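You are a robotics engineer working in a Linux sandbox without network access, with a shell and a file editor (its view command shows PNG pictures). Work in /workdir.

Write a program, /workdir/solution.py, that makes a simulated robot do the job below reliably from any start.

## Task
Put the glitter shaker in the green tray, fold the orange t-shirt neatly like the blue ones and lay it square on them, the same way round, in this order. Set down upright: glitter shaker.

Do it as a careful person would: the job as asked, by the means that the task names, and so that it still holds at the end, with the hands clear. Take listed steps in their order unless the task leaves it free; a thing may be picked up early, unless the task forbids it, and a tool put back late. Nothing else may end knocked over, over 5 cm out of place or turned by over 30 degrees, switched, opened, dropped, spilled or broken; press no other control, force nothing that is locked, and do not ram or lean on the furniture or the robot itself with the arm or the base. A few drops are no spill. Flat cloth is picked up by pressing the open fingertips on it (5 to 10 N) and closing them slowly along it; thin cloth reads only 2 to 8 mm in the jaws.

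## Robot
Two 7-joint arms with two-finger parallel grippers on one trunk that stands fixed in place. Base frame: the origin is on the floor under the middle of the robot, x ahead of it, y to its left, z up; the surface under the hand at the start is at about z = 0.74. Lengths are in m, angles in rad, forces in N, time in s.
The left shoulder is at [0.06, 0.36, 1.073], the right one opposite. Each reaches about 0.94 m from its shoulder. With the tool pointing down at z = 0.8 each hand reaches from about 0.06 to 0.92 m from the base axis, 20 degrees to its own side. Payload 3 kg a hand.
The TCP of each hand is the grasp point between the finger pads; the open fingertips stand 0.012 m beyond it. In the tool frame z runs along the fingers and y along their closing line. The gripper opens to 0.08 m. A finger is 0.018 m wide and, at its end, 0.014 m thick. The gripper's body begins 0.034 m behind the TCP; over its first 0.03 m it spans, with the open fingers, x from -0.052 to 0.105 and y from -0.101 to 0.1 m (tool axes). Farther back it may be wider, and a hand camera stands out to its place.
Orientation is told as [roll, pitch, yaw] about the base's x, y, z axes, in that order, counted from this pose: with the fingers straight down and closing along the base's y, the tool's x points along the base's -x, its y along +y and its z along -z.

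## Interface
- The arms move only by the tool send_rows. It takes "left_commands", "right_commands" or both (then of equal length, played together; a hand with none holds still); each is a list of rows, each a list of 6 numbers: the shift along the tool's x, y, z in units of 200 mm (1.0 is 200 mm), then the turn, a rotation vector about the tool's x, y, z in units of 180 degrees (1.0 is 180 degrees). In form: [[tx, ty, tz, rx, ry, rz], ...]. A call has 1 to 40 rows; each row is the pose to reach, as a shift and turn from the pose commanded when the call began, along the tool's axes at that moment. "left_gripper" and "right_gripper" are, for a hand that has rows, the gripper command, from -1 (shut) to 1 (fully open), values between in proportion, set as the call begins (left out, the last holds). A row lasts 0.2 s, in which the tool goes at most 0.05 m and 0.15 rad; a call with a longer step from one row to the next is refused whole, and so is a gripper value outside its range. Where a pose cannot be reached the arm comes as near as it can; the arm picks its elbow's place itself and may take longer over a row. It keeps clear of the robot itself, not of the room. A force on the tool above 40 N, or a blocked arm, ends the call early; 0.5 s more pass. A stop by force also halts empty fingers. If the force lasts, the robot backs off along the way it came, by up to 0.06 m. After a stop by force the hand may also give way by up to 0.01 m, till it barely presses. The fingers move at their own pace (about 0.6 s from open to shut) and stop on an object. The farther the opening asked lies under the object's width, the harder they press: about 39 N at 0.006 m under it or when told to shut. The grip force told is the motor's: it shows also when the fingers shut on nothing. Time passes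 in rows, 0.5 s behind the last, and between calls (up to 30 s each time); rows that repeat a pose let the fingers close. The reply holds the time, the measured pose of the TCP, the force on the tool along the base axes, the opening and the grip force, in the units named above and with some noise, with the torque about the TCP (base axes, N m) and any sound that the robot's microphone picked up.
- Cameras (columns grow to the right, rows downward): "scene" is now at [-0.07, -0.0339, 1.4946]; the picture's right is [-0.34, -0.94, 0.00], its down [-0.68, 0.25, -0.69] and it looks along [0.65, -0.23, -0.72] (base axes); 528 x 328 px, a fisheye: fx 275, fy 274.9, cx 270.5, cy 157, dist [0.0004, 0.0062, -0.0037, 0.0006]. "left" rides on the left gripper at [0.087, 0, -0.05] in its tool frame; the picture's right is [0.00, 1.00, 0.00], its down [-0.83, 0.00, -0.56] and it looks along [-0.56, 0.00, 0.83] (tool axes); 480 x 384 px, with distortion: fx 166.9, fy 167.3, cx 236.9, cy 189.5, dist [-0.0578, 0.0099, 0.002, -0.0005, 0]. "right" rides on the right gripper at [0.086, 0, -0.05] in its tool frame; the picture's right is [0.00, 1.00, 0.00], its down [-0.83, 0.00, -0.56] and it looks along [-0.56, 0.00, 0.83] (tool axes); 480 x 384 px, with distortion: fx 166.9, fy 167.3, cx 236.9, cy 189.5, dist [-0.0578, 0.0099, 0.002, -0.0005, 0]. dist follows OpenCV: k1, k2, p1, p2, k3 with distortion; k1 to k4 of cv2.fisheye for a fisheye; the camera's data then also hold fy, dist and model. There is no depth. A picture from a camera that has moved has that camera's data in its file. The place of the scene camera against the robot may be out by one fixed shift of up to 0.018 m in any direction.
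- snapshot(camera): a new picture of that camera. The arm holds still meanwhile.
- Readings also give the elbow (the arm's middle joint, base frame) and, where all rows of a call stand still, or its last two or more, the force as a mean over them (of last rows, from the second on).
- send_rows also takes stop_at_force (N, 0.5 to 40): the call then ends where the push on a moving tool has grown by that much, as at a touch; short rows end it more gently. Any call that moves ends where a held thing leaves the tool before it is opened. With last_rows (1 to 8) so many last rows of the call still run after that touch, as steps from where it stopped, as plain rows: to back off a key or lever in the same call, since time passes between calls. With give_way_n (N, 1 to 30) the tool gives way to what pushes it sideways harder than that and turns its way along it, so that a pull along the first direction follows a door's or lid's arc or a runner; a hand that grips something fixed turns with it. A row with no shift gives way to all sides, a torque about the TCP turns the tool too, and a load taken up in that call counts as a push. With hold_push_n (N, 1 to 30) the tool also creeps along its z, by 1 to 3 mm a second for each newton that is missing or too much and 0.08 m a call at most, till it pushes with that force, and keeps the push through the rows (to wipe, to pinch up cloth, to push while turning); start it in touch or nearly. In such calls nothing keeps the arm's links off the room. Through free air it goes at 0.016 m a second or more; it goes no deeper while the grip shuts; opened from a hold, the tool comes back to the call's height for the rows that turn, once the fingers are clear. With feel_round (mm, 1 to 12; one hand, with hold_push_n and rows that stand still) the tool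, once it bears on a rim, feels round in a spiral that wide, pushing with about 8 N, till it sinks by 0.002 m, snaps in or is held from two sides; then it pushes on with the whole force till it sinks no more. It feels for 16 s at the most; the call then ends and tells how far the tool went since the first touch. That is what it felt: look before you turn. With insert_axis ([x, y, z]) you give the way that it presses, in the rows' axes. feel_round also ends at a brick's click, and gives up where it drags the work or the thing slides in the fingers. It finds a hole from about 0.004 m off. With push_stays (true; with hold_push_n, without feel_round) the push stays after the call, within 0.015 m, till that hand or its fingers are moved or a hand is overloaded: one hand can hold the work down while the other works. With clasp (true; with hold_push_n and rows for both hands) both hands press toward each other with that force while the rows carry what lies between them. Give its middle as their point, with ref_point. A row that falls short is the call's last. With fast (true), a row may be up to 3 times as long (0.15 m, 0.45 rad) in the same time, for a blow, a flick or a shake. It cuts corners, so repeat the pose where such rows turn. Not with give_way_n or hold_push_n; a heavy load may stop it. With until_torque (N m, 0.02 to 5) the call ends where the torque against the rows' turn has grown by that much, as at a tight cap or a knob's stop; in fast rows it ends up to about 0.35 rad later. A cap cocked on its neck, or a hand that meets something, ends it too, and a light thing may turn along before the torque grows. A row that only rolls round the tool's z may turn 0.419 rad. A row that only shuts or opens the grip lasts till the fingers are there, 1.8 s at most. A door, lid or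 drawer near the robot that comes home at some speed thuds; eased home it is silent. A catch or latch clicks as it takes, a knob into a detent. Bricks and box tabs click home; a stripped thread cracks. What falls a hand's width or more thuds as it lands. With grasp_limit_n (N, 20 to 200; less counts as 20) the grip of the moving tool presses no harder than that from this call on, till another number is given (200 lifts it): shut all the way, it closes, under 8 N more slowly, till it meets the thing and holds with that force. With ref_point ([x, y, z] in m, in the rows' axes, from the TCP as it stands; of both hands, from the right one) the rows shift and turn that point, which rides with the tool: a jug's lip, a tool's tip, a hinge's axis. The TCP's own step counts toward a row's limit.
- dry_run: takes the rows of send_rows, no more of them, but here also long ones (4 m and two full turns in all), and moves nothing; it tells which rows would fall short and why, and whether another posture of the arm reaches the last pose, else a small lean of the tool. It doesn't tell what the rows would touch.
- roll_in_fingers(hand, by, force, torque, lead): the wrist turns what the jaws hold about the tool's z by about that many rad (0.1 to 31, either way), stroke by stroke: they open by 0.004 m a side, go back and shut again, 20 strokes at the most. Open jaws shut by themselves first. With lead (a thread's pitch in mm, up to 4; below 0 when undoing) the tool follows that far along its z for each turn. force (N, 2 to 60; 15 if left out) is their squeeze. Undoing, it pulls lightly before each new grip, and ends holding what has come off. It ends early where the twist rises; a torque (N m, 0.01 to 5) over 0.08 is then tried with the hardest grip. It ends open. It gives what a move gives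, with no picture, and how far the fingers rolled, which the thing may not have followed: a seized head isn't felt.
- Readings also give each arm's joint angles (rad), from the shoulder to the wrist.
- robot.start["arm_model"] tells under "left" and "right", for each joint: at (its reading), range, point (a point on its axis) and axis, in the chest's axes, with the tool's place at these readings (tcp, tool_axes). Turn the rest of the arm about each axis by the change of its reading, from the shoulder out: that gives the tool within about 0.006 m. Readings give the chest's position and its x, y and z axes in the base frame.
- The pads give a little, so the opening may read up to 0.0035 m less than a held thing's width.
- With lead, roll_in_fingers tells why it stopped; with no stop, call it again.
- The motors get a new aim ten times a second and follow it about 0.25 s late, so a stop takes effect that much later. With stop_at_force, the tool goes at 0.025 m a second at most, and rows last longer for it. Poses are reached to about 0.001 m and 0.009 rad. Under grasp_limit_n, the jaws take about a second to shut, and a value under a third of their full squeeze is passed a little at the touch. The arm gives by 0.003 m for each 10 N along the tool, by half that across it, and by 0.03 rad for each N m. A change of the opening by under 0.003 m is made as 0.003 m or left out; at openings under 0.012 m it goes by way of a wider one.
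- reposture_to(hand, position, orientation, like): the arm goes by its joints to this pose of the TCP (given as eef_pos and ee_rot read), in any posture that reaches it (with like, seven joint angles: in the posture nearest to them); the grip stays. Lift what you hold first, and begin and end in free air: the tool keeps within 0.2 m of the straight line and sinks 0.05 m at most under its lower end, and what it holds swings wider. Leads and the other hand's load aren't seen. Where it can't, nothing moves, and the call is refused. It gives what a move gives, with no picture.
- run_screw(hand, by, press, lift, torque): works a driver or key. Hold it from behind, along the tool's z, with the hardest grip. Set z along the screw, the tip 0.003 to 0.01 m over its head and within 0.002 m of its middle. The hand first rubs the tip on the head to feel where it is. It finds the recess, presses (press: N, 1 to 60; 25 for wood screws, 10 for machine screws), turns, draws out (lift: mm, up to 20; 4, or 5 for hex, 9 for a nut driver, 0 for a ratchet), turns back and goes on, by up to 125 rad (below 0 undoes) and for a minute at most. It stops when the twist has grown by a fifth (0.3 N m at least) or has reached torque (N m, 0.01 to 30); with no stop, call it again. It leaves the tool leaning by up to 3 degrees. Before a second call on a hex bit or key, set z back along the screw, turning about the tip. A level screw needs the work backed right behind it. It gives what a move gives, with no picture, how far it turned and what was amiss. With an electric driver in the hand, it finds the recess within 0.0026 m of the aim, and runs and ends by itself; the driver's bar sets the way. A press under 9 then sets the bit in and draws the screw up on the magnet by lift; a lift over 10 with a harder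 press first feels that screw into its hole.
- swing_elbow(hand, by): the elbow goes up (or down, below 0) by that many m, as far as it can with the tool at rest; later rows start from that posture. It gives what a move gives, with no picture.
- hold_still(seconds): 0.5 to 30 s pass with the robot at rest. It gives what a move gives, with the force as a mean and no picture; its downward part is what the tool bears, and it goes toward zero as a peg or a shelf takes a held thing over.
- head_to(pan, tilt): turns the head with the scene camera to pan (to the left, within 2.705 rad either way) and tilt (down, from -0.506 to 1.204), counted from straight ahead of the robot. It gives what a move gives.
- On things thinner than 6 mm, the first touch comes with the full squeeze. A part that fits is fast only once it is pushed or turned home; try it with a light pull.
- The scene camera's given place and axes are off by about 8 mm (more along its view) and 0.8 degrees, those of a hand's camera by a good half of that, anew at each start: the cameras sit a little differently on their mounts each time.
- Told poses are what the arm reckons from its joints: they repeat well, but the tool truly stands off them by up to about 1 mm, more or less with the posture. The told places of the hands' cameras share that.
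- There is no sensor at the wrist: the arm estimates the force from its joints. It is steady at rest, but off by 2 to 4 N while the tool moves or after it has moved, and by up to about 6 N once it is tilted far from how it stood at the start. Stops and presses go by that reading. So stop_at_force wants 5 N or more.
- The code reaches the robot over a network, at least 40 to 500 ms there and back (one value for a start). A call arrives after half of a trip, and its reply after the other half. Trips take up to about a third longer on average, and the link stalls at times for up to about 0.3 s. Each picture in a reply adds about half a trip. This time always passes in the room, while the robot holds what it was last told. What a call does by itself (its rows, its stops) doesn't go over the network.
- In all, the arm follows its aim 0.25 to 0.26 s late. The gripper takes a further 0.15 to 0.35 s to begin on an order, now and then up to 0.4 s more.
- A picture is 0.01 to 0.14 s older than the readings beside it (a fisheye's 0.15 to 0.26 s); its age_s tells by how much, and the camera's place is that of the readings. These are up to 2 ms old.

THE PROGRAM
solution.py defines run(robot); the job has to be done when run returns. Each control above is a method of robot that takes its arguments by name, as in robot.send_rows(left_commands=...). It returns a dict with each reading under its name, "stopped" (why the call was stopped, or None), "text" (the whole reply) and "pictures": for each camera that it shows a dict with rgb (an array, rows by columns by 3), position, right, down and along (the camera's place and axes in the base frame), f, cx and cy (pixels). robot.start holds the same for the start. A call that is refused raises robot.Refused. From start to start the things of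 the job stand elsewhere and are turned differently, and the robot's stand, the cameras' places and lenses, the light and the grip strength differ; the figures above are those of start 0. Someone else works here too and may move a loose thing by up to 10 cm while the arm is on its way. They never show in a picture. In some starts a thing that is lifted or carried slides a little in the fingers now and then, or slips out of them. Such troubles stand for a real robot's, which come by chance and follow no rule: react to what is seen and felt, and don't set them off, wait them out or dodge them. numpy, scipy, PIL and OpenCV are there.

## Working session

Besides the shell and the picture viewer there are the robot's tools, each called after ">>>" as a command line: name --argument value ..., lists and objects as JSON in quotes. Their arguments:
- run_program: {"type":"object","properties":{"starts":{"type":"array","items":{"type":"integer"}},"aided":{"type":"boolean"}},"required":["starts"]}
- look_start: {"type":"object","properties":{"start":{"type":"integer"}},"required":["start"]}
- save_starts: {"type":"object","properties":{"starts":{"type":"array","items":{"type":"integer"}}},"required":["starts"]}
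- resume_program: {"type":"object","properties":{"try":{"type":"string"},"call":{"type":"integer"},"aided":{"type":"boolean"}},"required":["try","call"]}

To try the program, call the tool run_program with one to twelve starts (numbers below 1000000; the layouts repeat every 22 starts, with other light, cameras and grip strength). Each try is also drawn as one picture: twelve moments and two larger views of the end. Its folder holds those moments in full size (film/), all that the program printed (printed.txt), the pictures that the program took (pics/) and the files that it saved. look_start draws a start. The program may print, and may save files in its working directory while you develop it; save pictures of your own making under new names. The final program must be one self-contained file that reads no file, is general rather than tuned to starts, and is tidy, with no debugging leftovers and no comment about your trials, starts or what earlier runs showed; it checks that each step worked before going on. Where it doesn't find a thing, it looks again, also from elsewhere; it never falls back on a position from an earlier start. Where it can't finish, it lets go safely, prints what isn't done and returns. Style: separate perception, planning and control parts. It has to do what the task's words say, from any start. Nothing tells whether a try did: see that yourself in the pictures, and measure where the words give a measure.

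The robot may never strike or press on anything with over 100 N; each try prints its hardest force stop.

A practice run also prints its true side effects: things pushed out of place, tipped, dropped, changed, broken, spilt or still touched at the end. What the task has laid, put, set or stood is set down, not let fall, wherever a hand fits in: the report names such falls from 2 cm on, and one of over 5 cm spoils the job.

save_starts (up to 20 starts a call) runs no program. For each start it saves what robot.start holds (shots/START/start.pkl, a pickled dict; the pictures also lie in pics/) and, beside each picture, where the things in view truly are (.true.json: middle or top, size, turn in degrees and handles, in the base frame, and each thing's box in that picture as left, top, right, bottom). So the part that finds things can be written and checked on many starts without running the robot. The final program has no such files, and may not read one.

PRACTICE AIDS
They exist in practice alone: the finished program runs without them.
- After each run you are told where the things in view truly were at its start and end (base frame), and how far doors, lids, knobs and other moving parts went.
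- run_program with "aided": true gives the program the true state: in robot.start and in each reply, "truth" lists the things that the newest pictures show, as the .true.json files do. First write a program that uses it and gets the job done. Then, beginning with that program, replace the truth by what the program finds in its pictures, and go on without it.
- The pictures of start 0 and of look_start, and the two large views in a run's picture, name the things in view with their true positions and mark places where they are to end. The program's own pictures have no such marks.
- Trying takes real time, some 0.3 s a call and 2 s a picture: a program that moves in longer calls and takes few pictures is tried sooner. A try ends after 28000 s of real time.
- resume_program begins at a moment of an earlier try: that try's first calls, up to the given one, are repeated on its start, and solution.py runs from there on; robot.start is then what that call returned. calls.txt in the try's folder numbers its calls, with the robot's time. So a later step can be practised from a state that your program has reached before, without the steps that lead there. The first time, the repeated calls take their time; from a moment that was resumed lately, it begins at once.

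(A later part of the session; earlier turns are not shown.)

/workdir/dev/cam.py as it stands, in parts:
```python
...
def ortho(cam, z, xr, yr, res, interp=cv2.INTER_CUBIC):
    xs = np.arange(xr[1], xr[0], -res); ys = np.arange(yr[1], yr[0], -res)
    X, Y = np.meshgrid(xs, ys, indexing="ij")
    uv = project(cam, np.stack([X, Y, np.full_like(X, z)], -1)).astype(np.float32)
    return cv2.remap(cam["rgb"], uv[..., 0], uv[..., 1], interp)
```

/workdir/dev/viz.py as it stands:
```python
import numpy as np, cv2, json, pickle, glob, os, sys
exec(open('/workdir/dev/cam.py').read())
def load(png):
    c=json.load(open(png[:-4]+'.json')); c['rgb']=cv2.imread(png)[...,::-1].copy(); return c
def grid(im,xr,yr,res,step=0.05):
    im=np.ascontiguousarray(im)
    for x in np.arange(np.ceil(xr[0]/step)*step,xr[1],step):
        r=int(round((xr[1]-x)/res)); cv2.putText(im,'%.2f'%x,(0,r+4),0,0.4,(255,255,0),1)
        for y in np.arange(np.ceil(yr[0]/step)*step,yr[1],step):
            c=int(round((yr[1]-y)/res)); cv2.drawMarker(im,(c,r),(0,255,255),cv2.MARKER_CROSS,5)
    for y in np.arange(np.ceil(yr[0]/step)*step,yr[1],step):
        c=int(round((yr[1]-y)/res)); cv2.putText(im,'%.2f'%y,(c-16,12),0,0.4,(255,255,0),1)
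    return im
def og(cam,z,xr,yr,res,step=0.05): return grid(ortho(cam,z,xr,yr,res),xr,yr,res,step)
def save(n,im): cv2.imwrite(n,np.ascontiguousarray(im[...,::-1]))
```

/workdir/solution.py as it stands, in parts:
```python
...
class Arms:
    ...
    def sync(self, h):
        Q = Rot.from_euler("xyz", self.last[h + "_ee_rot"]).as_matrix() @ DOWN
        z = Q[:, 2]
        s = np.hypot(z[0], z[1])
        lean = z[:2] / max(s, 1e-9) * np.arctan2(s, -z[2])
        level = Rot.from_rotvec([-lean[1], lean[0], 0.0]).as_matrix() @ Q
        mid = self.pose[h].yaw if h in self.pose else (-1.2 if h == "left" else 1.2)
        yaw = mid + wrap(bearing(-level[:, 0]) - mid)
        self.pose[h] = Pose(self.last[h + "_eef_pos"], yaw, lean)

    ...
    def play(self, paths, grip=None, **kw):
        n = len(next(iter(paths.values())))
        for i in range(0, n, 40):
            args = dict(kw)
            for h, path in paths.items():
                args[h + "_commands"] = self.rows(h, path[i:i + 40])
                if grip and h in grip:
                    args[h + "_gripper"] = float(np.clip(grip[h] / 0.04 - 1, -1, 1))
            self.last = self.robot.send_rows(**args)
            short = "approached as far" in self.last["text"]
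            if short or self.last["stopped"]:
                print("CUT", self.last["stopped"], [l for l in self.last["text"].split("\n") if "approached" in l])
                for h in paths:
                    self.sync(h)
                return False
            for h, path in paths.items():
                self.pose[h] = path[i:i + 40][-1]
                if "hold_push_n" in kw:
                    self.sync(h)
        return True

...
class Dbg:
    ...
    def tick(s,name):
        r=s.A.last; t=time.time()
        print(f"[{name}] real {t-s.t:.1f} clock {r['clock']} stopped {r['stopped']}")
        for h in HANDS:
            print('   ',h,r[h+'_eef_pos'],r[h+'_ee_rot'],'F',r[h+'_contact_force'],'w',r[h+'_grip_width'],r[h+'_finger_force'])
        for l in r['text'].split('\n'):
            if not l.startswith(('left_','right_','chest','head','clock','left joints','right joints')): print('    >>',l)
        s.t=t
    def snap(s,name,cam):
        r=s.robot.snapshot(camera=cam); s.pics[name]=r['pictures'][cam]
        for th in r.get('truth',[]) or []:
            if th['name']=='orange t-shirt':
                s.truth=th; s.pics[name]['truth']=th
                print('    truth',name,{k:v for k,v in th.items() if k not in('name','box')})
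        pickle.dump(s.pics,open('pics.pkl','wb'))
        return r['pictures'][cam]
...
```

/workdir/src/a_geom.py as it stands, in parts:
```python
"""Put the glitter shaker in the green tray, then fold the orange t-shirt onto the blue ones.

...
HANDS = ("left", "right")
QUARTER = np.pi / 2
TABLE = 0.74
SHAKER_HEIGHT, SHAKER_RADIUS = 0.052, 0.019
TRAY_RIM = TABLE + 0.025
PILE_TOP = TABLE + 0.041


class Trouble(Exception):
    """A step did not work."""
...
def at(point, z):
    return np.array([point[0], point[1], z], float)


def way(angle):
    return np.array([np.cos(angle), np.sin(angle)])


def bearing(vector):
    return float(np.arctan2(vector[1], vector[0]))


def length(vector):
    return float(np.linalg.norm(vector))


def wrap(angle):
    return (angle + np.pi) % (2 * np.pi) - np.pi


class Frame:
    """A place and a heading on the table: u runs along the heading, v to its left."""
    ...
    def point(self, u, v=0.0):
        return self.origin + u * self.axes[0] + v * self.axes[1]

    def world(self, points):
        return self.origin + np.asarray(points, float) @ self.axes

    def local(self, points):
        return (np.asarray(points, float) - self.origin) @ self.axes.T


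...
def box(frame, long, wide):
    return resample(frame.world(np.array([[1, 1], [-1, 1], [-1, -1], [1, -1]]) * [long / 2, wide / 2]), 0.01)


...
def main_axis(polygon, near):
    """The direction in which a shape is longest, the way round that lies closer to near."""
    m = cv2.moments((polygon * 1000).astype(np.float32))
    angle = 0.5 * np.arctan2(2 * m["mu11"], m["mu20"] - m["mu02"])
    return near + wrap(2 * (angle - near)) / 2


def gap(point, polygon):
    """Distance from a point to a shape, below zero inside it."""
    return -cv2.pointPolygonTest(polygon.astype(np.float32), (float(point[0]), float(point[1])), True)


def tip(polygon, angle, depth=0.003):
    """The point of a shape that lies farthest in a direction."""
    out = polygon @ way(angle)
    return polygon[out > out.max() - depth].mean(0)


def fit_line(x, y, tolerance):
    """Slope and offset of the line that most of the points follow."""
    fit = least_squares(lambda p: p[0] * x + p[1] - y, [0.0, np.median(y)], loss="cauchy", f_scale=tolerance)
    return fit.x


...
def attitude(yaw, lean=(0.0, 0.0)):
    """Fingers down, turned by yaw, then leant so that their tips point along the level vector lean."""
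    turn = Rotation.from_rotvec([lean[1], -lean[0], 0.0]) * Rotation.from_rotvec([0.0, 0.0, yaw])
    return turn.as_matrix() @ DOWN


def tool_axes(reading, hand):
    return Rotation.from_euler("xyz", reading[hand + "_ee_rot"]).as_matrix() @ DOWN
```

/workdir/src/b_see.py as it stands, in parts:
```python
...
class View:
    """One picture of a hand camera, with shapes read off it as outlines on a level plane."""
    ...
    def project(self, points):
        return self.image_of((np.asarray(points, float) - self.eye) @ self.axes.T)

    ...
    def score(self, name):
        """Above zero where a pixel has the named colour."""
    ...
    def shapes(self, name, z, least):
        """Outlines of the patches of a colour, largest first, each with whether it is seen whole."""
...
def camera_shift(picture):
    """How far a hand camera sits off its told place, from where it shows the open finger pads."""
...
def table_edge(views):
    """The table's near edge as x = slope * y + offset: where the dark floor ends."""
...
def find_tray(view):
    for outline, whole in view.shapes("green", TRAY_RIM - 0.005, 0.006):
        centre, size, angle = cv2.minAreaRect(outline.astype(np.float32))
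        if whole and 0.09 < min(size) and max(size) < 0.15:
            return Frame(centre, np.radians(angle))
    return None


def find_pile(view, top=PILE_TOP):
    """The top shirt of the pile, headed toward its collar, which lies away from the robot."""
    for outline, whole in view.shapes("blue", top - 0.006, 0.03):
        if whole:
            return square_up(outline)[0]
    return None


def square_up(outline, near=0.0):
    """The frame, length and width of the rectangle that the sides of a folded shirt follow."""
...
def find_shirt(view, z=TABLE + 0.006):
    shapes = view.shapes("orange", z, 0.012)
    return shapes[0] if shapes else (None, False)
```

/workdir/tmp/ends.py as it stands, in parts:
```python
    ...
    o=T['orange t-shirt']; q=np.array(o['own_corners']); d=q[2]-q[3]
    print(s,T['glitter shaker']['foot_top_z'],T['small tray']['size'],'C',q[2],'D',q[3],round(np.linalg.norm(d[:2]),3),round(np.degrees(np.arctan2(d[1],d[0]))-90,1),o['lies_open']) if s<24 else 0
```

```bash
cd /workdir; cat > tmp/ev2.py <<'E'
exec(open('/workdir/src/a_geom.py').read()); exec(open('/workdir/src/b_see.py').read())
exec(open('/workdir/dev/viz.py').read())
ims=[];im2=[]
for s in (0,2,4,5,7,9,1,3,6,8,10):
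    P=pickle.load(open('runs/031_start%d/pics.pkl'%s,'rb'))
    a=[camera_shift(P['r'+k]) for k in '012']; sh=np.median([x for x in a if x is not None],0)
    V=View(P['r0'],sh); c=dict(P['r0'],position=V.eye)
    B=sorted([t for t in c['things'] if t['name']=='folded blue t-shirt'],key=lambda t:t['centre'][2]); m=B[-1]['centre']
    xr=(m[0]-0.16,m[0]+0.16); yr=(m[1]-0.16,m[1]+0.16); res=0.0008
    im=np.ascontiguousarray(ortho(c,0.775,xr,yr,res)); px=lambda p:np.stack([(yr[1]-p[:,1])/res,(xr[1]-p[:,0])/res],1).astype(np.int32)
    for b,col in zip(B,((255,255,0),(255,0,0))): cv2.polylines(im,[px(box(Frame(b['centre'],np.radians(b['yaw']+90)),0.244,0.215))],True,col,1)
    f,l,w=square_up(V.shapes('blue',0.775,0.03)[0][0]); cv2.polylines(im,[px(box(f,l,w))],True,(0,255,0),1)
    if len(ims)<4: ims.append(im[:400,:400])
    for n in ('r0','r1'):
        V=View(P[n],sh); t=[t for t in P[n]['things'] if t['name']=='glitter shaker']
        if not t or len(im2)>=16: continue
        u,v=V.project([t[0]['centre']])[0].astype(int); u=np.clip(u,25,454); v=max(v,25)
        a=cv2.resize(V.rgb[v-25:v+25,u-25:u+25],(200,200),interpolation=cv2.INTER_CUBIC); g=cv2.resize(V.score('gold')[v-25:v+25,u-25:u+25],(200,200))
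        cv2.drawContours(a,cv2.findContours((g>0).astype(np.uint8),cv2.RETR_LIST,1)[0],-1,(0,255,0),1); im2.append(a)
save('tmp/b.png',np.vstack([np.hstack(ims),np.hstack(im2[:8]),np.hstack(im2[8:16])]))
E
python3 tmp/ev2.py
```

```text
(no output)
```

View /workdir/tmp/b.png

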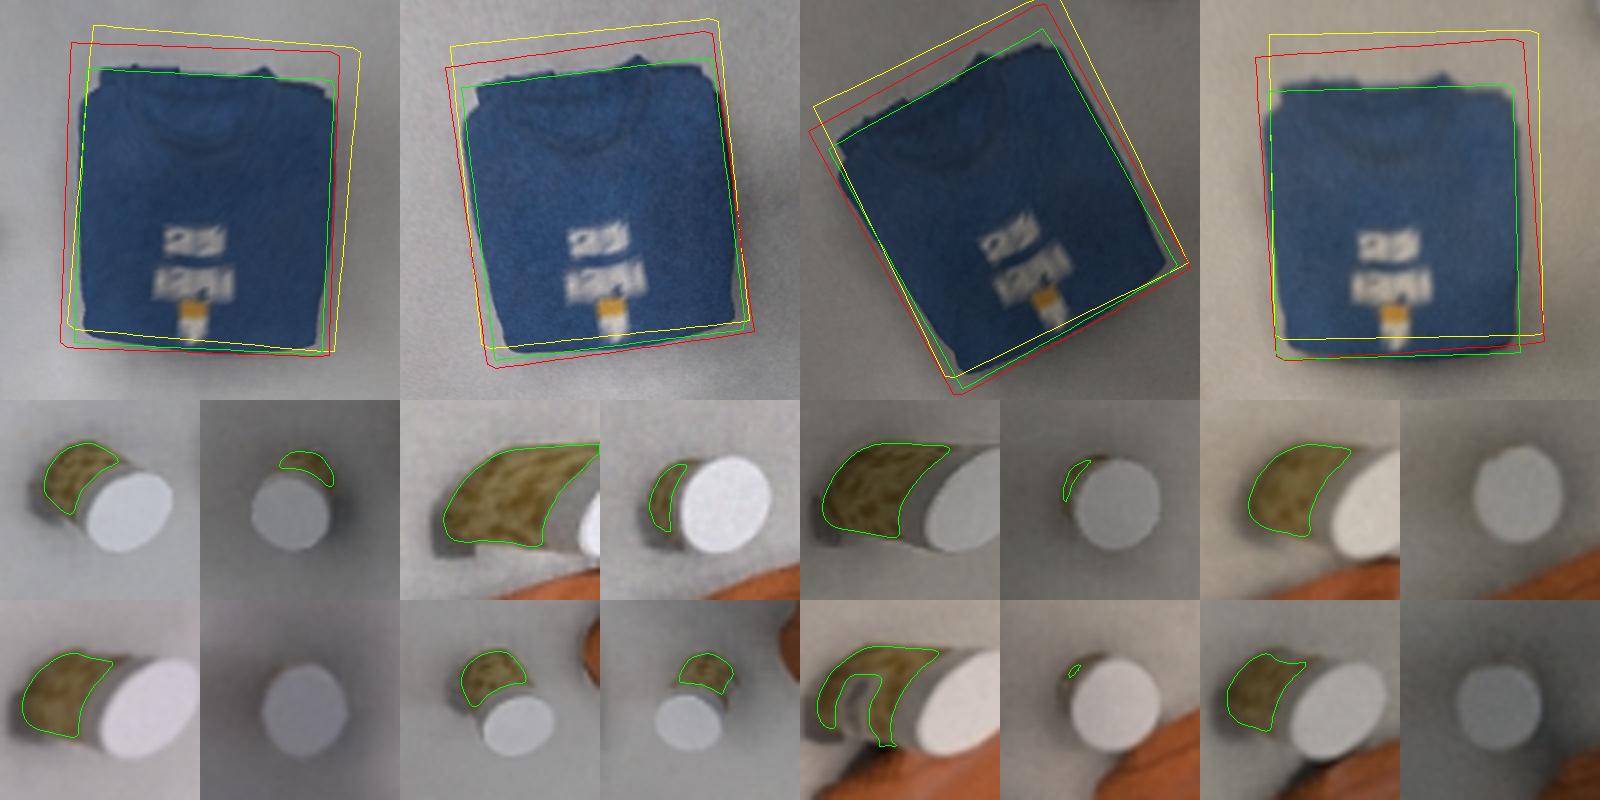

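```bash
cd /workdir; python3 - <<'E'
s=open('src/b_see.py').read()
s=s.replace('''def find_pile(view, top=PILE_TOP):
    """The top shirt of the pile, headed toward its collar, which lies away from the robot."""
    for outline, whole in view.shapes("blue", top - 0.006, 0.03):
        if whole:
            return square_up(outline)[0]
    return None
''','''def find_shaker(view, edge, floor=TABLE):
    """The foot of the standing shaker, from the gold of the side that faces the camera."""
    prints = [outline for name in ("blue", "orange") for outline, _ in view.shapes(name, TABLE + 0.02, 0.01)]
    for outline, whole in view.shapes("gold", floor + 0.002, 0.0002):
        spokes = outline - view.eye[:2]
        ahead = bearing(spokes.mean(0))
        sides = wrap(np.arctan2(spokes[:, 1], spokes[:, 0]) - ahead)
        distance = np.linalg.norm(spokes, axis=1).min() + SHAKER_RADIUS
        foot = view.eye[:2] + distance * way(ahead + (sides.min() + sides.max()) / 2)
        wide = 2 * distance * np.sin(np.ptp(sides) / 2)
        on_table = edge + 0.01 < foot[0] < edge + 0.55 and -0.75 < foot[1] < 0.62
        if whole and on_table and 0.026 < wide < 0.048 and all(gap(foot, other) > -0.02 for other in prints):
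            return foot
    return None


def find_pile(view):
    """The top shirt of the pile, headed toward its collar, which lies away from the robot."""
    for outline, whole in view.shapes("blue", PILE_TOP - 0.006, 0.03):
        if whole:
            frame, long, _ = square_up(outline)
            return Frame(frame.point((PILE_LONG - long) / 2), frame.angle)
    return None
''')
open('src/b_see.py','w').write(s)
s=open('src/a_geom.py').read()
s=s.replace("PILE_TOP = TABLE + 0.041\n","PILE_TOP, PILE_LONG, PILE_WIDE = TABLE + 0.041, 0.232, 0.21\n")
open('src/a_geom.py','w').write(s)
E
cat > tmp/ev.py <<'E'
exec(open('/workdir/src/a_geom.py').read()); exec(open('/workdir/src/b_see.py').read())
import pickle,time
np.set_printoptions(precision=1,suppress=True,linewidth=170)
E=[]
for s in range(11):
    P=pickle.load(open('runs/031_start%d/pics.pkl'%s,'rb'))
    sh={}
    for h in 'lr':
        a=[camera_shift(P[h+k]) for k in '012']; sh[h]=np.median([x for x in a if x is not None],0)
    T={t['name']:t for n in ('s0','l0','r0') for t in P[n]['things']}
    t0=time.time();V={n:View(P[n],sh[n[0]]) for n in P if n!='s0'}
    e=table_edge([V['l0'],V['r0']])[1]
    print(s,{n:(lambda f:None if f is None else np.round((f-T['glitter shaker']['centre'][:2])*1000).tolist())(find_shaker(V[n],e)) for n in V},round(time.time()-t0,2))
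    q=np.array(P['l1']['truth']['own_corners'])[:,:2]; a=bearing(q[2]-q[3])
    o=find_shirt(V['l1'],0.757)[0]; ax=main_axis(o,QUARTER)
    FC=Frame(q[2],a); FD=Frame(q[3],a)
    E.append([np.degrees(ax-a),*FC.local(tip(o,a))*1000,*FC.local(tip(find_shirt(V['l2'],0.757)[0],a))*1000,*FC.local(tip(find_shirt(V['l2'],0.757)[0],a+0.3))*1000,*FD.local(tip(find_shirt(V['r1'],0.748)[0],a+np.pi,0.008))*1000,*FD.local(tip(find_shirt(V['r2'],0.748)[0],a+np.pi,0.008))*1000])
    if s==0: print(FC.local([0.712,0.243]).tolist(),FD.local([0.678,-0.2]).tolist())
E=np.array(E); print(E); print(E.mean(0)); print(E.std(0))
E
python3 tmp/ev.py
```

```text
0 {'l0': None, 'r0': [-5.0, -1.0], 'l1': [3.0, -3.0], 'r1': [-3.0, -4.0], 'l2': None, 'r2': None} 0.76
[-0.0017882013711658907, -0.0021914232489778068] [0.010365431967664995, -0.013021436945426129]
1 {'l0': None, 'r0': [-2.0, 1.0], 'l1': [5.0, -9.0], 'r1': None, 'l2': None, 'r2': None} 0.81
2 {'l0': None, 'r0': None, 'l1': None, 'r1': [-1.0, 2.0], 'l2': None, 'r2': None} 0.22
3 {'l0': None, 'r0': [-0.0, -1.0], 'l1': None, 'r1': None, 'l2': None, 'r2': None} 0.17
4 {'l0': None, 'r0': [-4.0, 4.0], 'l1': None, 'r1': None, 'l2': None, 'r2': [-2.0, -3.0]} 0.19
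5 {'l0': None, 'r0': [-4.0, 14.0], 'l1': None, 'r1': None, 'l2': None, 'r2': [-7.0, -0.0]} 0.13
6 {'l0': None, 'r0': [-3.0, -0.0], 'l1': [-1.0, -1.0], 'r1': None, 'l2': None, 'r2': [-0.0, 0.0]} 0.2
7 {'l0': None, 'r0': [-0.0, 1.0], 'l1': None, 'r1': None, 'l2': None, 'r2': [-0.0, -2.0]} 0.12
8 {'l0': None, 'r0': [3.0, 0.0], 'l1': [-1.0, -6.0], 'r1': None, 'l2': None, 'r2': [-1.0, -1.0]} 0.12
9 {'l0': None, 'r0': [0.0, -1.0], 'l1': [-3.0, 2.0], 'r1': [-3.0, -5.0], 'l2': None, 'r2': None} 0.13
10 {'l0': None, 'r0': None, 'l1': [-3.0, -0.0], 'r1': [-1.0, -1.0], 'l2': None, 'r2': [-0.0, -2.0]} 0.14
[[  3.1  -2.4 -10.9   1.6 -11.9 -29.9 113.2  -9.9 -10.5 -10.8 -16.5]
 [  4.4 -11.8  -5.3   4.   -9.1 -27.  110.6  -7.6 -13.2  -8.4 -16.3]
 [  3.2  -6.2  -4.2   4.2 -13.3 -26.9 112.   -6.8 -14.2  -9.2 -15.4]
 [  2.6  -4.9  -8.2   2.8 -10.9 -27.2 112.7  -9.3 -11.8  -8.5 -15.2]
 [  3.2  -3.7  -3.8   3.8  -8.9 -27.8 114.3  -6.2 -12.3 -10.2 -14.2]
 [  2.8  -1.5 -11.8   3.9 -11.7 -26.6 112.9   0.3  -7.7  -8.8 -10.6]
 [  3.1  -4.3  -1.9   3.8 -12.3 -27.1 113.3  -7.6 -12.8  -7.8 -16.7]
 [  2.4  -5.8  -7.4   1.1 -13.7 -28.2 113.1  -6.2 -14.3  -9.  -16.9]
 [  2.9  -8.   -5.5   2.9 -11.  -27.4 113.6  -7.1 -15.2  -8.6 -14.2]
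 [  2.8   0.3  -9.1   3.6 -11.8 -26.9 112.7  -7.5 -12.8  -7.2 -15.5]
 [  2.8  -2.5 -10.7   2.5 -11.7 -28.1 115.1  -6.6 -13.1  -8.8 -13.7]]
[  3.   -4.6  -7.2   3.1 -11.5 -27.5 113.   -6.8 -12.5  -8.8 -15. ]
[0.5 3.2 3.1 1.  1.4 0.9 1.1 2.5 2.  1.  1.7]
```

```bash
cd /workdir; cat > src/c_plan.py <<'E'

# ---------------------------------------------------------------- planning

SHOULDER = {"left": np.array([0.06, 0.36, 1.073]), "right": np.array([0.06, -0.36, 1.073])}
WRIST_REACH, WRIST_BACK, WRIST_OFFSET = 0.705, 0.207, 0.088
UPRIGHT_REACH = 0.79
OPEN = 0.08
CLEAR = TABLE + 0.13

# Places on the flat shirt: u from the hem toward the neck, v toward the side that is folded first.
SHIRT_LONG, SHIRT_HALF, SLEEVE_OUT = 0.467, 0.16, 0.26
SLEEVE_SPAN = 0.47
SIDE_HOLD = {"left": np.array([0.35, 0.252]), "right": np.array([0.012, 0.15])}
STRIP_WIDE = 0.185
LAY_SLANT = (0.38, 0.17, 0.45)
FOLD_ARC = 0.7


class Pose:
    """A place of the TCP with a yaw and a lean; without a lean, the least that reaches is taken."""

    def __init__(self, place, yaw, lean=None):
        self.place, self.yaw = np.array(place, float), float(yaw)
        self.lean = None if lean is None else np.array(lean, float)

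    def shifted(self, level=(0.0, 0.0), up=0.0):
        return Pose(self.place + at(level, up), self.yaw, self.lean)


def reach(hand, point):
    return length(np.asarray(point)[:2] - SHOULDER[hand][:2])


def lean_for(hand, place, toward=None):
    """The least lean, toward a bearing or else away from the shoulder, with which a hand gets to a place."""
    toward = way(bearing(place - SHOULDER[hand]) if toward is None else toward)
    angles = np.arange(0.0, 1.2, 0.005)
    axes = np.c_[np.outer(np.sin(angles), toward), -np.cos(angles)]
    wrists = place - WRIST_BACK * axes - SHOULDER[hand]
    along = (wrists * axes).sum(1)
    stretch = np.hypot(along, np.linalg.norm(wrists - along[:, None] * axes, axis=1) - WRIST_OFFSET)
    return toward * angles[np.argmax(stretch <= max(WRIST_REACH, stretch.min()))]


def touching(hand, point, yaw, opening, lean=None, floor=TABLE):
    """The pose in which both open fingertips press on cloth; a lean keeps them level with each other."""
    if lean is None:
        place = at(point, floor + 0.014)
        outward = yaw if np.cos(yaw - bearing(place - SHOULDER[hand])) > 0 else yaw + np.pi
        lean = lean_for(hand, place, outward)
    up = attitude(yaw, lean)[2]
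    below = 0.009 * abs(up[0]) + (opening / 2 + 0.014) * abs(up[1]) - 0.012 * up[2]
    return Pose(at(point, floor + 0.001 + below), yaw, lean)


def lean_over(point, yaw, shaker):
    """The lean that lifts the camera side of a hand on the table above the shaker, if that stands under it."""
    out, beside = Frame(point, yaw + np.pi).local(shaker)
    if not 0.0 < out < 0.14 or abs(beside) > 0.135:
        return None
    return -way(yaw) * min(np.arctan2(0.018, out - SHAKER_RADIUS), 0.45)


def look_pose(hand, point, height, yaw=0.0, ahead=0.0):
    """The pose that has the hand's camera over a point, or short of it by ahead."""
    return Pose(at(point + (0.087 - ahead) * way(yaw), height), yaw)


def clearance(points, obstacles):
    return min([gap(point, shape) for point in points for shape in obstacles] + [1.0])


def shaker_grasp(hand, foot, obstacles, tilt):
    """The grasp from above whose open fingers keep farthest from the other things."""
    outward = bearing(at(foot, 0.0) - SHOULDER[hand])
    inward = -1.0 if hand == "left" else 1.0
    tilt = max(tilt, length(lean_for(hand, at(foot, TABLE + 0.034))))
    yaws = outward + np.arange(-0.5, 0.51, 0.25) if tilt else inward * np.arange(-0.5, 2.1, 0.25)

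    def merit(yaw):
        fingers = [foot + side * 0.047 * way(yaw + QUARTER) for side in (-1, 1)]
        return min(clearance(fingers, obstacles), 0.03) - 0.003 * abs(yaw)

    yaw = max(yaws, key=merit)
    return Pose(at(foot, TABLE + 0.034), yaw, tilt * way(yaw))


def handover_spot(edge, obstacles, start):
    """A free place on the table that both hands reach upright."""
    spots = [np.array([x, y]) for x in np.arange(edge + 0.04, 0.8, 0.01) for y in np.arange(-0.3, 0.3, 0.01)]
    spots = [spot for spot in spots if max(reach(hand, spot) for hand in HANDS) < UPRIGHT_REACH]
    return max(spots, key=lambda spot: min(clearance([spot], obstacles), spot[0] - edge, 0.07)
               - 0.02 * length(spot - start))


def sleeve_pinch(hand, outline, angle, shaker):
    """The pinch on the sleeve that ends the heap on this hand's side; angle runs from right to left."""
    if hand == "left":
        point = Frame(tip(outline, angle), angle).point(-0.005, 0.005)
        return touching(hand, point, angle - np.pi, 0.04, lean_over(point, angle - np.pi, shaker))
    point = Frame(tip(outline, angle + np.pi, 0.008), angle).point(0.019, 0.002)
    return touching(hand, point, angle, 0.052, lean_for(hand, at(point, TABLE + 0.014), angle + np.pi))


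def abreast(x, y, z, apart, **more):
    """Both hands side by side, cameras outward."""
    return dict(left=Pose([x, y + apart / 2, z], -QUARTER), right=Pose([x, y - apart / 2, z], QUARTER), **more)


def shake_out(y, edge):
    """From the heap up until the shirt hangs by its sleeves, then down with the hem at the table's edge."""
    x = edge + 0.07
    return [abreast(0.68, y, TABLE + 0.43, SLEEVE_SPAN),
            abreast(x, y, TABLE + 0.43, SLEEVE_SPAN, step=0.03, hold=2),
            abreast(x, y, TABLE + 0.38, SLEEVE_SPAN, step=0.03),
            abreast(min(x + 0.28, 0.86), y, TABLE + 0.10 + max(0.0, x - 0.58), SLEEVE_SPAN)]


def hem_pinch(outline):
    """The pinch on the left corner of a hem that lies toward the robot."""
    corner = tip(outline, 0.75 * np.pi)
    hem = outline[(outline[:, 1] < corner[1] - 0.03) & (outline[:, 1] > corner[1] - 0.2)
                  & (outline[:, 0] < corner[0] + 0.05)]
    angle = -np.arctan(fit_line(hem[:, 1], hem[:, 0], 0.003)[0]) if len(hem) > 20 else 0.0
    return touching("right", Frame(corner, angle).point(0.013, -0.013), angle, 0.04)


def folding_place(edge, tray):
    """Where the flat shirt is to lie: collar toward the tray, the far sleeve within the left hand's reach."""
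    neck = box(tray, 0.11, 0.11)[:, 1].min() - 0.025
    sleeve_y = neck - SHIRT_LONG + 0.34
    sleeve_x = SHOULDER["left"][0] + np.sqrt(0.855**2 - (SHOULDER["left"][1] - sleeve_y)**2) + 0.035
    return Frame([min(edge + 0.02 + STRIP_WIDE / 2, sleeve_x - SLEEVE_OUT), neck - SHIRT_LONG], QUARTER)


def side_held(shirt, slant, landed, slack=0.0, **more):
    """Hands on one sleeve and hem corner, with the shirt lying flat up to a slanted line and hanging from there."""
    rise = np.array([-np.sin(slant), np.cos(slant)])
    poses = {}
    for hand, yaw in zip(HANDS, (-QUARTER, QUARTER)):
        height = (SIDE_HOLD[hand] - [SHIRT_LONG / 2, landed]) @ rise
        poses[hand] = Pose(at(shirt.world(SIDE_HOLD[hand] - rise * height), TABLE + 0.005 + height + slack), yaw)
    return dict(poses, **more)


def fold_over(shirt, held, crease, yaws):
    """Arcs that take held places of the shirt over a crease that runs along it."""
    stages = []
    for angle in (0.7, 1.3, 1.9, 2.4, 2.9):
        stage = {}
        for hand, (u, v) in held.items():
            radius = v - crease
            height = max(0.005 + FOLD_ARC * abs(radius) * np.sin(angle), 0.028)
            stage[hand] = Pose(at(shirt.point(u, crease + radius * np.cos(angle)), TABLE + height), yaws[hand])
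        stages.append(stage)
    return stages


def lay_sideways(shirt):
    """From the first lay up into a hang by one side, then down across the table and over that side's crease."""
    span = SIDE_HOLD["left"] - SIDE_HOLD["right"]
    lower = length(span) * way(bearing(span) - LAY_SLANT[0])
    y = shirt.point(SIDE_HOLD["left"][0] + 0.04)[1]
    hang = dict(left=Pose([0.72, y, TABLE + 0.54], -QUARTER),
                right=Pose([0.72, y - lower[0], TABLE + 0.54 - lower[1]], QUARTER), hold=2)
    flat = {hand: Pose(at(shirt.world(SIDE_HOLD[hand]), TABLE + 0.03), yaw)
            for hand, yaw in zip(HANDS, (-QUARTER, QUARTER))}
    rise = [dict(left=Pose([0.82, y, TABLE + 0.24], -QUARTER), right=Pose([0.57, y - 0.17, TABLE + 0.21], 0.5)),
            dict(left=Pose([0.76, y, TABLE + 0.41], -QUARTER), right=Pose([0.62, y - 0.29, TABLE + 0.38], 1.1)), hang]
    lay = [side_held(shirt, LAY_SLANT[1], -0.27, 0.05, step=0.035, hold=2), side_held(shirt, LAY_SLANT[1], -0.22, 0.03),
           side_held(shirt, LAY_SLANT[2], -0.10), side_held(shirt, LAY_SLANT[2], -0.03),
           side_held(shirt, LAY_SLANT[2] / 2, 0.05), side_held(shirt, 0.0, 0.105), dict(flat, step=0.03)]
    return rise, lay, fold_over(shirt, SIDE_HOLD, STRIP_WIDE / 2, dict(left=-QUARTER, right=QUARTER))

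E
cat > src/d_ctrl.py <<'E'

# ---------------------------------------------------------------- control

class Arms:
    """Moves the hands through poses, and keeps the pose last commanded and the last readings."""

    def __init__(self, robot):
        self.robot = robot
        self.reading = robot.start
        self.pose = {}
        for hand in HANDS:
            self.adopt(hand)

    def adopt(self, hand):
        axes = tool_axes(self.reading, hand)
        fingers = axes[:, 2]
        lean = way(bearing(fingers)) * np.arctan2(length(fingers[:2]), -fingers[2])
        level = Rotation.from_rotvec([-lean[1], lean[0], 0.0]).as_matrix() @ axes
        usual = -1.2 if hand == "left" else 1.2
        self.pose[hand] = Pose(self.reading[hand + "_eef_pos"], usual + wrap(bearing(-level[:, 0]) - usual), lean)

    def width(self, hand):
        return self.reading[hand + "_grip_width"]

    def rows(self, hand, path):
        start = self.pose[hand]
        back = attitude(start.yaw, start.lean).T
        return [np.r_[back @ (pose.place - start.place) / 0.2,
                      Rotation.from_matrix(back @ attitude(pose.yaw, pose.lean)).as_rotvec() / np.pi].tolist()
                for pose in path]

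    def play(self, paths, grip=None, **options):
        """Sends the paths; returns why they ended early, or None."""
        for first in range(0, len(next(iter(paths.values()))), 40):
            parts = {hand: path[first:first + 40] for hand, path in paths.items()}
            call = {hand + "_commands": self.rows(hand, part) for hand, part in parts.items()}
            for hand, opening in (grip or {}).items():
                call[hand + "_gripper"] = float(np.clip(2 * opening / OPEN - 1, -1, 1))
            self.reading = self.robot.send_rows(**call, **options)
            ended = self.reading["stopped"] or ("out of reach" if "approached as far" in self.reading["text"] else None)
            for hand, part in parts.items():
                if ended:
                    self.adopt(hand)
                else:
                    self.pose[hand] = part[-1]
            if ended:
                return str(ended)
        return None

    def trace(self, stages, step, hands):
        now = {hand: self.pose[hand] for hand in HANDS if hand in hands or any(hand in stage for stage in stages)}
        paths = {hand: [] for hand in now}
        for stage in stages:
            goal = {hand: stage.get(hand, now[hand]) for hand in now}
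            goal = {hand: Pose(g.place, g.yaw, lean_for(hand, g.place) if g.lean is None else g.lean)
                    for hand, g in goal.items()}
            count = max(max(length(goal[hand].place - a.place) / stage.get("step", step),
                            np.hypot(goal[hand].yaw - a.yaw, length(goal[hand].lean - a.lean)) / 0.135)
                        for hand, a in now.items())
            for hand, a in now.items():
                b = goal[hand]
                for s in np.linspace(0, 1, int(count) + 2)[1:]:
                    paths[hand].append(Pose(a.place + s * (b.place - a.place), a.yaw + s * (b.yaw - a.yaw),
                                            a.lean + s * (b.lean - a.lean)))
                paths[hand] += [b] * stage.get("hold", 0)
            now = goal
        return paths

    def attempt(self, *stages, step=0.047, grip=None, **options):
        return self.play(self.trace(stages, step, grip or {}), grip, **options)

    def move(self, *stages, **options):
        ended = self.attempt(*stages, **options)
        if ended:
            raise Trouble("a move ended early: " + ended)

    def grip(self, openings, **options):
        return self.play({hand: [self.pose[hand]] for hand in openings}, openings, **options)

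    def raised(self, by, hands=HANDS, level=(0.0, 0.0)):
        return {hand: self.pose[hand].shifted(level, by) for hand in hands}

    def press(self, poses):
        """Sets fingertips on cloth, and trims their height till the arm gives as it does under some 7 N."""
        self.move({hand: pose.shifted(up=0.012) for hand, pose in poses.items()}, dict(poses, step=0.006), step=0.035)
        for _ in range(3):
            give = {hand: self.reading[hand + "_eef_pos"][2] - self.pose[hand].place[2] for hand in poses}
            trim = {hand: self.pose[hand].shifted(up=np.clip(by - 0.0022, -0.002, 0.004))
                    for hand, by in give.items() if abs(by - 0.0022) > 0.0009}
            if not trim:
                break
            self.move(trim)

    def holds_cloth(self, hand):
        return 0.0014 < self.width(hand) < 0.02

    def pinch(self, poses):
        """Pinches up cloth under the open fingers; returns the hands that got none."""
        self.press(poses)
        self.grip({hand: 0.0 for hand in poses})
        self.attempt(self.raised(0.015, poses), step=0.01)
        return [hand for hand in poses if not self.holds_cloth(hand)]

    def carry(self, *stages, step=0.04):
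        """Moves cloth that is held in both hands."""
        self.move(*stages, step=step)
        if not all(self.holds_cloth(hand) for hand in HANDS):
            raise Trouble("the shirt slipped out of the fingers")

    def let_go(self, hands, level=(0.0, 0.0)):
        self.grip({hand: 0.03 for hand in hands})
        self.move(self.raised(0.01, hands, level), self.raised(0.09, hands, level), step=0.035)


class Eyes:
    """Takes pictures with the hand cameras, each corrected for how it sits on its mount."""

    def __init__(self, robot, arms):
        self.robot, self.arms = robot, arms
        self.shifts = {hand: [] for hand in HANDS}
        for hand in HANDS:
            self.calibrate(hand, robot.start["pictures"].get(hand))

    def calibrate(self, hand, picture):
        if picture and self.arms.width(hand) > OPEN - 0.001 and len(self.shifts[hand]) < 5:
            shift = camera_shift(picture)
            if shift is not None:
                self.shifts[hand].append(shift)

    def view(self, hand):
        picture = self.robot.snapshot(camera=hand)["pictures"][hand]
        self.calibrate(hand, picture)
        return View(picture, np.median(self.shifts[hand] or [np.zeros(3)], axis=0))

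    def search(self, what, find, places):
        """Looks from one pose after the other till find has an answer."""
        for hand, pose in places:
            if pose is not None:
                self.arms.move({hand: pose})
            found = find(self.view(hand))
            if found is not None:
                return found
        raise Trouble("cannot find " + what)

E
cat > src/e_job.py <<'E'

# ---------------------------------------------------------------- the job

PARKED = {"left": Pose([0.58, 0.40, 1.02], 0.0), "right": Pose([0.62, -0.44, 1.02], 0.0)}


def posts(hand, *places, z=1.03):
    return [(hand, Pose([x, y, z], 0.0)) for x, y in places]


class Job:
    def __init__(self, robot):
        self.arms = Arms(robot)
        self.eyes = Eyes(robot, self.arms)
        self.edge = self.tray = self.shaker = self.shirt = self.pile = self.pile_home = None
        self.obstacles = []

    def survey(self):
        self.arms.move(PARKED, grip={hand: OPEN for hand in HANDS})
        views = [self.eyes.view(hand) for hand in HANDS]
        line = table_edge(views)
        if line is None:
            line = self.eyes.search("the table's edge", lambda view: table_edge([view]),
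                                    posts("left", (0.52, 0.3), (0.45, 0.2)))
        self.edge = line[1]
        self.tray = find_tray(views[0]) or self.see_tray()
        self.obstacles = [outline for view in views for name in ("orange", "blue")
                          for outline, _ in view.shapes(name, TABLE + 0.012, 0.004)]

    def see_tray(self):
        return self.eyes.search("the tray", find_tray,
                                [("left", None)] + posts("left", (0.66, 0.35), (0.74, 0.45), (0.6, 0.15)))

    def see_shaker(self):
        places = [("right", None)] + posts("right", (0.55, -0.3), (0.7, -0.1), (0.72, -0.5), (0.55, -0.1))
        places += [("right", PARKED["right"])] + posts("left", (0.55, 0.1), (0.7, 0.3), (0.55, 0.4))
        return self.eyes.search("the shaker", lambda view: find_shaker(view, self.edge), places)

    def take_shaker(self, hand, foot, tilt):
        """Grasps the shaker; returns None, or where it stands if it was not there or not caught."""
        grasp = shaker_grasp(hand, foot, self.obstacles, tilt)
        self.arms.move({hand: grasp.shifted(up=0.13)}, {hand: grasp.shifted(up=0.075)}, grip={hand: OPEN})
        seen = find_shaker(self.eyes.view(hand), self.edge)
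        if seen is None:
            self.arms.move(self.arms.raised(0.1, [hand]), PARKED)
            return self.see_shaker()
        if length(seen - foot) > 0.015:
            return seen
        if not self.arms.attempt({hand: grasp.shifted(seen - foot, 0.05)}, {hand: grasp.shifted(seen - foot)}, step=0.02):
            self.arms.grip({hand: 0.0}, grasp_limit_n=25)
            if self.holds_shaker(hand):
                return None
        self.arms.grip({hand: OPEN}, grasp_limit_n=200)
        self.arms.move(self.arms.raised(0.12, [hand]), PARKED)
        return self.see_shaker()

    def holds_shaker(self, hand):
        return abs(self.arms.width(hand) - 2 * SHAKER_RADIUS) < 0.007

    def set_shaker(self, hand, spot, floor):
        """Carries the shaker to a spot and stands it there; returns whether it stayed in the fingers."""
        held = self.arms.pose[hand]
        tilt = length(held.lean)
        yaw = bearing(at(spot, 0.0) - SHOULDER[hand]) if tilt else 0.0
        above = Pose(at(spot, held.place[2] + 0.065), yaw, tilt * way(yaw))
        kept = not self.arms.attempt(self.arms.raised(0.065, [hand]), {hand: above}) and self.holds_shaker(hand)
        if kept and floor > TABLE:
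            tray = self.glimpse_tray(hand)
            if tray is not None:
                above = above.shifted(tray.origin - spot)
        if kept:
            down = above.shifted(up=floor - TABLE - 0.065)
            self.arms.attempt({hand: above}, {hand: down.shifted(up=0.03)})
            self.arms.attempt({hand: down.shifted(up=-0.004)}, step=0.004, stop_at_force=5)
            kept = self.holds_shaker(hand)
        self.arms.grip({hand: 0.058}, grasp_limit_n=200)
        self.arms.move(self.arms.raised(0.03, [hand]), self.arms.raised(0.11, [hand]), step=0.03)
        return kept

    def glimpse_tray(self, hand):
        return None

    def place_shaker(self):
        foot = self.see_shaker()
        for _ in range(8):
            tilt = length(lean_for("left", at(self.tray.origin, CLEAR)))
            hand = "left" if reach("left", foot) < UPRIGHT_REACH + 0.005 else "right"
            self.arms.move({other: PARKED[other] for other in HANDS if other != hand})
            if hand == "left":
                self.tray = self.see_tray()
            elsewhere = self.take_shaker(hand, foot, tilt if hand == "left" else 0.0)
            if elsewhere is not None:
                foot = elsewhere
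                continue
            spot = self.tray.origin if hand == "left" else handover_spot(self.edge, self.obstacles, foot)
            self.set_shaker(hand, spot, TABLE + (0.004 if hand == "left" else 0.0))
            if hand == "right":
                foot = spot
                continue
            self.arms.move({"left": look_pose("left", spot, 0.97, ahead=0.15)}, grip={"left": OPEN})
            self.tray = self.see_tray()
            foot = find_shaker(self.eyes.view("left"), self.edge, TRAY_RIM - 0.015)
            if foot is None:
                foot = self.see_shaker()
            if np.abs(self.tray.local(foot)).max() < 0.04:
                self.shaker = foot
                return
        raise Trouble("the shaker is not in the tray")

    def see_shirt(self, hand, places, z=TABLE + 0.006):
        def whole_shirt(view):
            outline, whole = find_shirt(view, z)
            return outline if whole else None
        return self.eyes.search("the whole shirt", whole_shirt, posts(hand, *places, z=1.05))

    def take_sleeves(self):
        heights = {"left": TABLE + 0.017, "right": TABLE + 0.008}
        for _ in range(4):
            heap = self.see_shirt("left", [(0.64, 0.08), (0.7, 0.0), (0.56, 0.1), (0.7, 0.2)], TABLE + 0.012)
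            angle = main_axis(heap, QUARTER) - 0.05
            poses = {hand: sleeve_pinch(hand, heap, angle, self.shaker) for hand in HANDS}
            self.arms.move({hand: look_pose(hand, pose.place[:2], 0.91, pose.yaw) for hand, pose in poses.items()},
                           grip={"left": 0.04, "right": 0.052})
            ends = {hand: find_shirt(self.eyes.view(hand), heights[hand])[0] for hand in HANDS}
            if any(end is None for end in ends.values()):
                continue
            closer = {hand: sleeve_pinch(hand, ends[hand], angle, self.shaker) for hand in HANDS}
            if all(length(closer[hand].place - poses[hand].place) < 0.03 for hand in HANDS):
                self.arms.move({hand: pose.shifted(up=0.08) for hand, pose in closer.items()})
                if not self.arms.pinch(closer):
                    return
                self.arms.let_go(HANDS)
            self.arms.move({"right": PARKED["right"]})
        raise Trouble("cannot get hold of the sleeves")

    def spread_shirt(self):
        arms = self.arms
        self.take_sleeves()
        self.shirt = folding_place(self.edge, self.tray)
        y = self.shirt.point(SHIRT_LONG - 0.25)[1]
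        arms.carry(arms.raised(0.08), *shake_out(y, self.edge))
        arms.carry({"right": Pose([0.86, y - 0.21, PILE_TOP + 0.02], QUARTER)})
        arms.let_go(["right"])
        for _ in range(3):
            arms.move({"right": Pose([self.edge + 0.07, y + 0.09, 0.93], 0.0)}, grip={"right": 0.04})
            outline = find_shirt(self.eyes.view("right"), TABLE + 0.003)[0]
            if outline is None:
                break
            pose = hem_pinch(outline)
            arms.move({"right": pose.shifted(up=0.05)})
            if not arms.pinch({"right": pose}):
                return
            arms.let_go(["right"])
        raise Trouble("cannot get hold of the hem")

    def fold_near_side(self):
        rise, lay, fold = lay_sideways(self.shirt)
        self.arms.carry(*rise, step=0.045)
        self.arms.carry(*lay)
        self.arms.carry(*fold, step=0.03)
        self.arms.let_go(HANDS)

E
cat > src/z_dev.py <<'E'

# ================= development harness
import os, pickle, time, traceback
START = int(os.path.basename(os.getcwd()).split('start')[-1]) if 'start' in os.path.basename(os.getcwd()) else -1
PICS = {}; TAG = ['x', 0]; T0 = time.time()
def brief(truth):
    out = []
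    for t in truth or []:
        n = t['name']
        if n == 'orange t-shirt': out.append('shirt ABCD %s N %s' % (t['own_corners'], t['neck']))
        elif n in ('glitter shaker', 'small tray', 'folded blue t-shirt'): out.append('%s %s %s %s' % (n[:7], t['centre'], t['yaw'], t.get('tilt')))
    return ' | '.join(out)
class Spy:
    def __init__(s, robot): s.r = robot; s.start = robot.start; s.Refused = robot.Refused; s.calls = 0
    def __getattr__(s, k): return getattr(s.r, k)
    def send_rows(s, **kw):
        r = s.r.send_rows(**kw); s.calls += 1
        hs = [h for h in HANDS if h + '_commands' in kw]
        print('  %d t%.0f n%d' % (s.calls, r['clock'], len(kw[hs[0] + '_commands'])), *['%s%s F%s w%s' % (h[0], r[h + '_eef_pos'], r[h + '_contact_force'], r[h + '_grip_width']) for h in hs])
        for l in r['text'].split('\n'):
            if l and not l.startswith(('left_', 'right_', 'chest', 'head', 'clock', 'left joints', 'right joints', 'truth')): print('  >>', l[:260])
        if r['stopped']: print('  STOP', r['stopped'])
        return r
    def snapshot(s, camera):
        r = s.r.snapshot(camera=camera); s.calls += 1
        name = '%s%d%s' % (TAG[0], TAG[1], camera[0]); TAG[1] += 1
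        p = dict(r['pictures'][camera]); p['things'] = r.get('truth'); PICS[name] = p; p['name'] = name; s.last = p
        for t in r.get('truth') or []:
            if t['name'] == 'orange t-shirt': p['truth'] = t
        print('  %d PIC' % s.calls, name, brief(r.get('truth')))
        return r
_view = Eyes.view
def view(self, hand):
    v = _view(self, hand); p = self.robot.last; p['told'] = p['position']; p['position'] = v.eye; p['shift'] = v.shift
    return v
Eyes.view = view
def state(job):
    d = {k: (('F', v.origin, v.angle) if isinstance(v, Frame) else v) for k, v in job.__dict__.items() if k not in ('arms', 'eyes')}
    return dict(job=d, shifts=job.eyes.shifts, pose={h: (p.place, p.yaw, p.lean) for h, p in job.arms.pose.items()})
def restore(job, st):
    for k, v in st['job'].items(): setattr(job, k, Frame(v[1], v[2]) if isinstance(v, tuple) and len(v) == 3 and isinstance(v[0], str) else v)
    job.eyes.shifts = st['shifts']; job.arms.pose = {h: Pose(*p) for h, p in st['pose'].items()}
def dev_run(robot, steps, st=None):
    spy = Spy(robot); robot.start.setdefault('pictures', {}); job = Job(spy); states = {}
    print('cwd', os.getcwd())
    if st: restore(job, st)
    else: robot.head_to(pan=0.0, tilt=0.7); spy.calls += 1
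    try:
        for tag, step in steps:
            TAG[:] = [tag, 0]; print('== %s call %d real %.0f' % (tag, spy.calls, time.time() - T0))
            states[tag] = dict(state(job), call=spy.calls)
            getattr(job, step)() if isinstance(step, str) else step(job)
        states['end'] = dict(state(job), call=spy.calls)
        print('DONE real %.0f' % (time.time() - T0))
    except Exception as e:
        print('FAIL', tag, repr(e)); traceback.print_exc()
    pickle.dump(PICS, open('pics.pkl', 'wb')); pickle.dump(states, open('states.pkl', 'wb'))
E
cat > dev/b.sh <<'E'
cd /workdir; cat src/a_geom.py src/b_see.py src/c_plan.py src/d_ctrl.py src/e_job.py src/z_dev.py dev/$1.py > solution.py; python3 -m pyflakes solution.py 2>/dev/null | head; python3 -c "exec(open('solution.py').read())"; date
E
cat > dev/t1.py <<'E'
def run(robot):
    print(sorted(os.environ), os.listdir('.'))
    dev_run(robot, [('a','survey'),('b','place_shaker')])
E
bash dev/b.sh t1
```

```text
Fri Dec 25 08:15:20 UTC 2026
```

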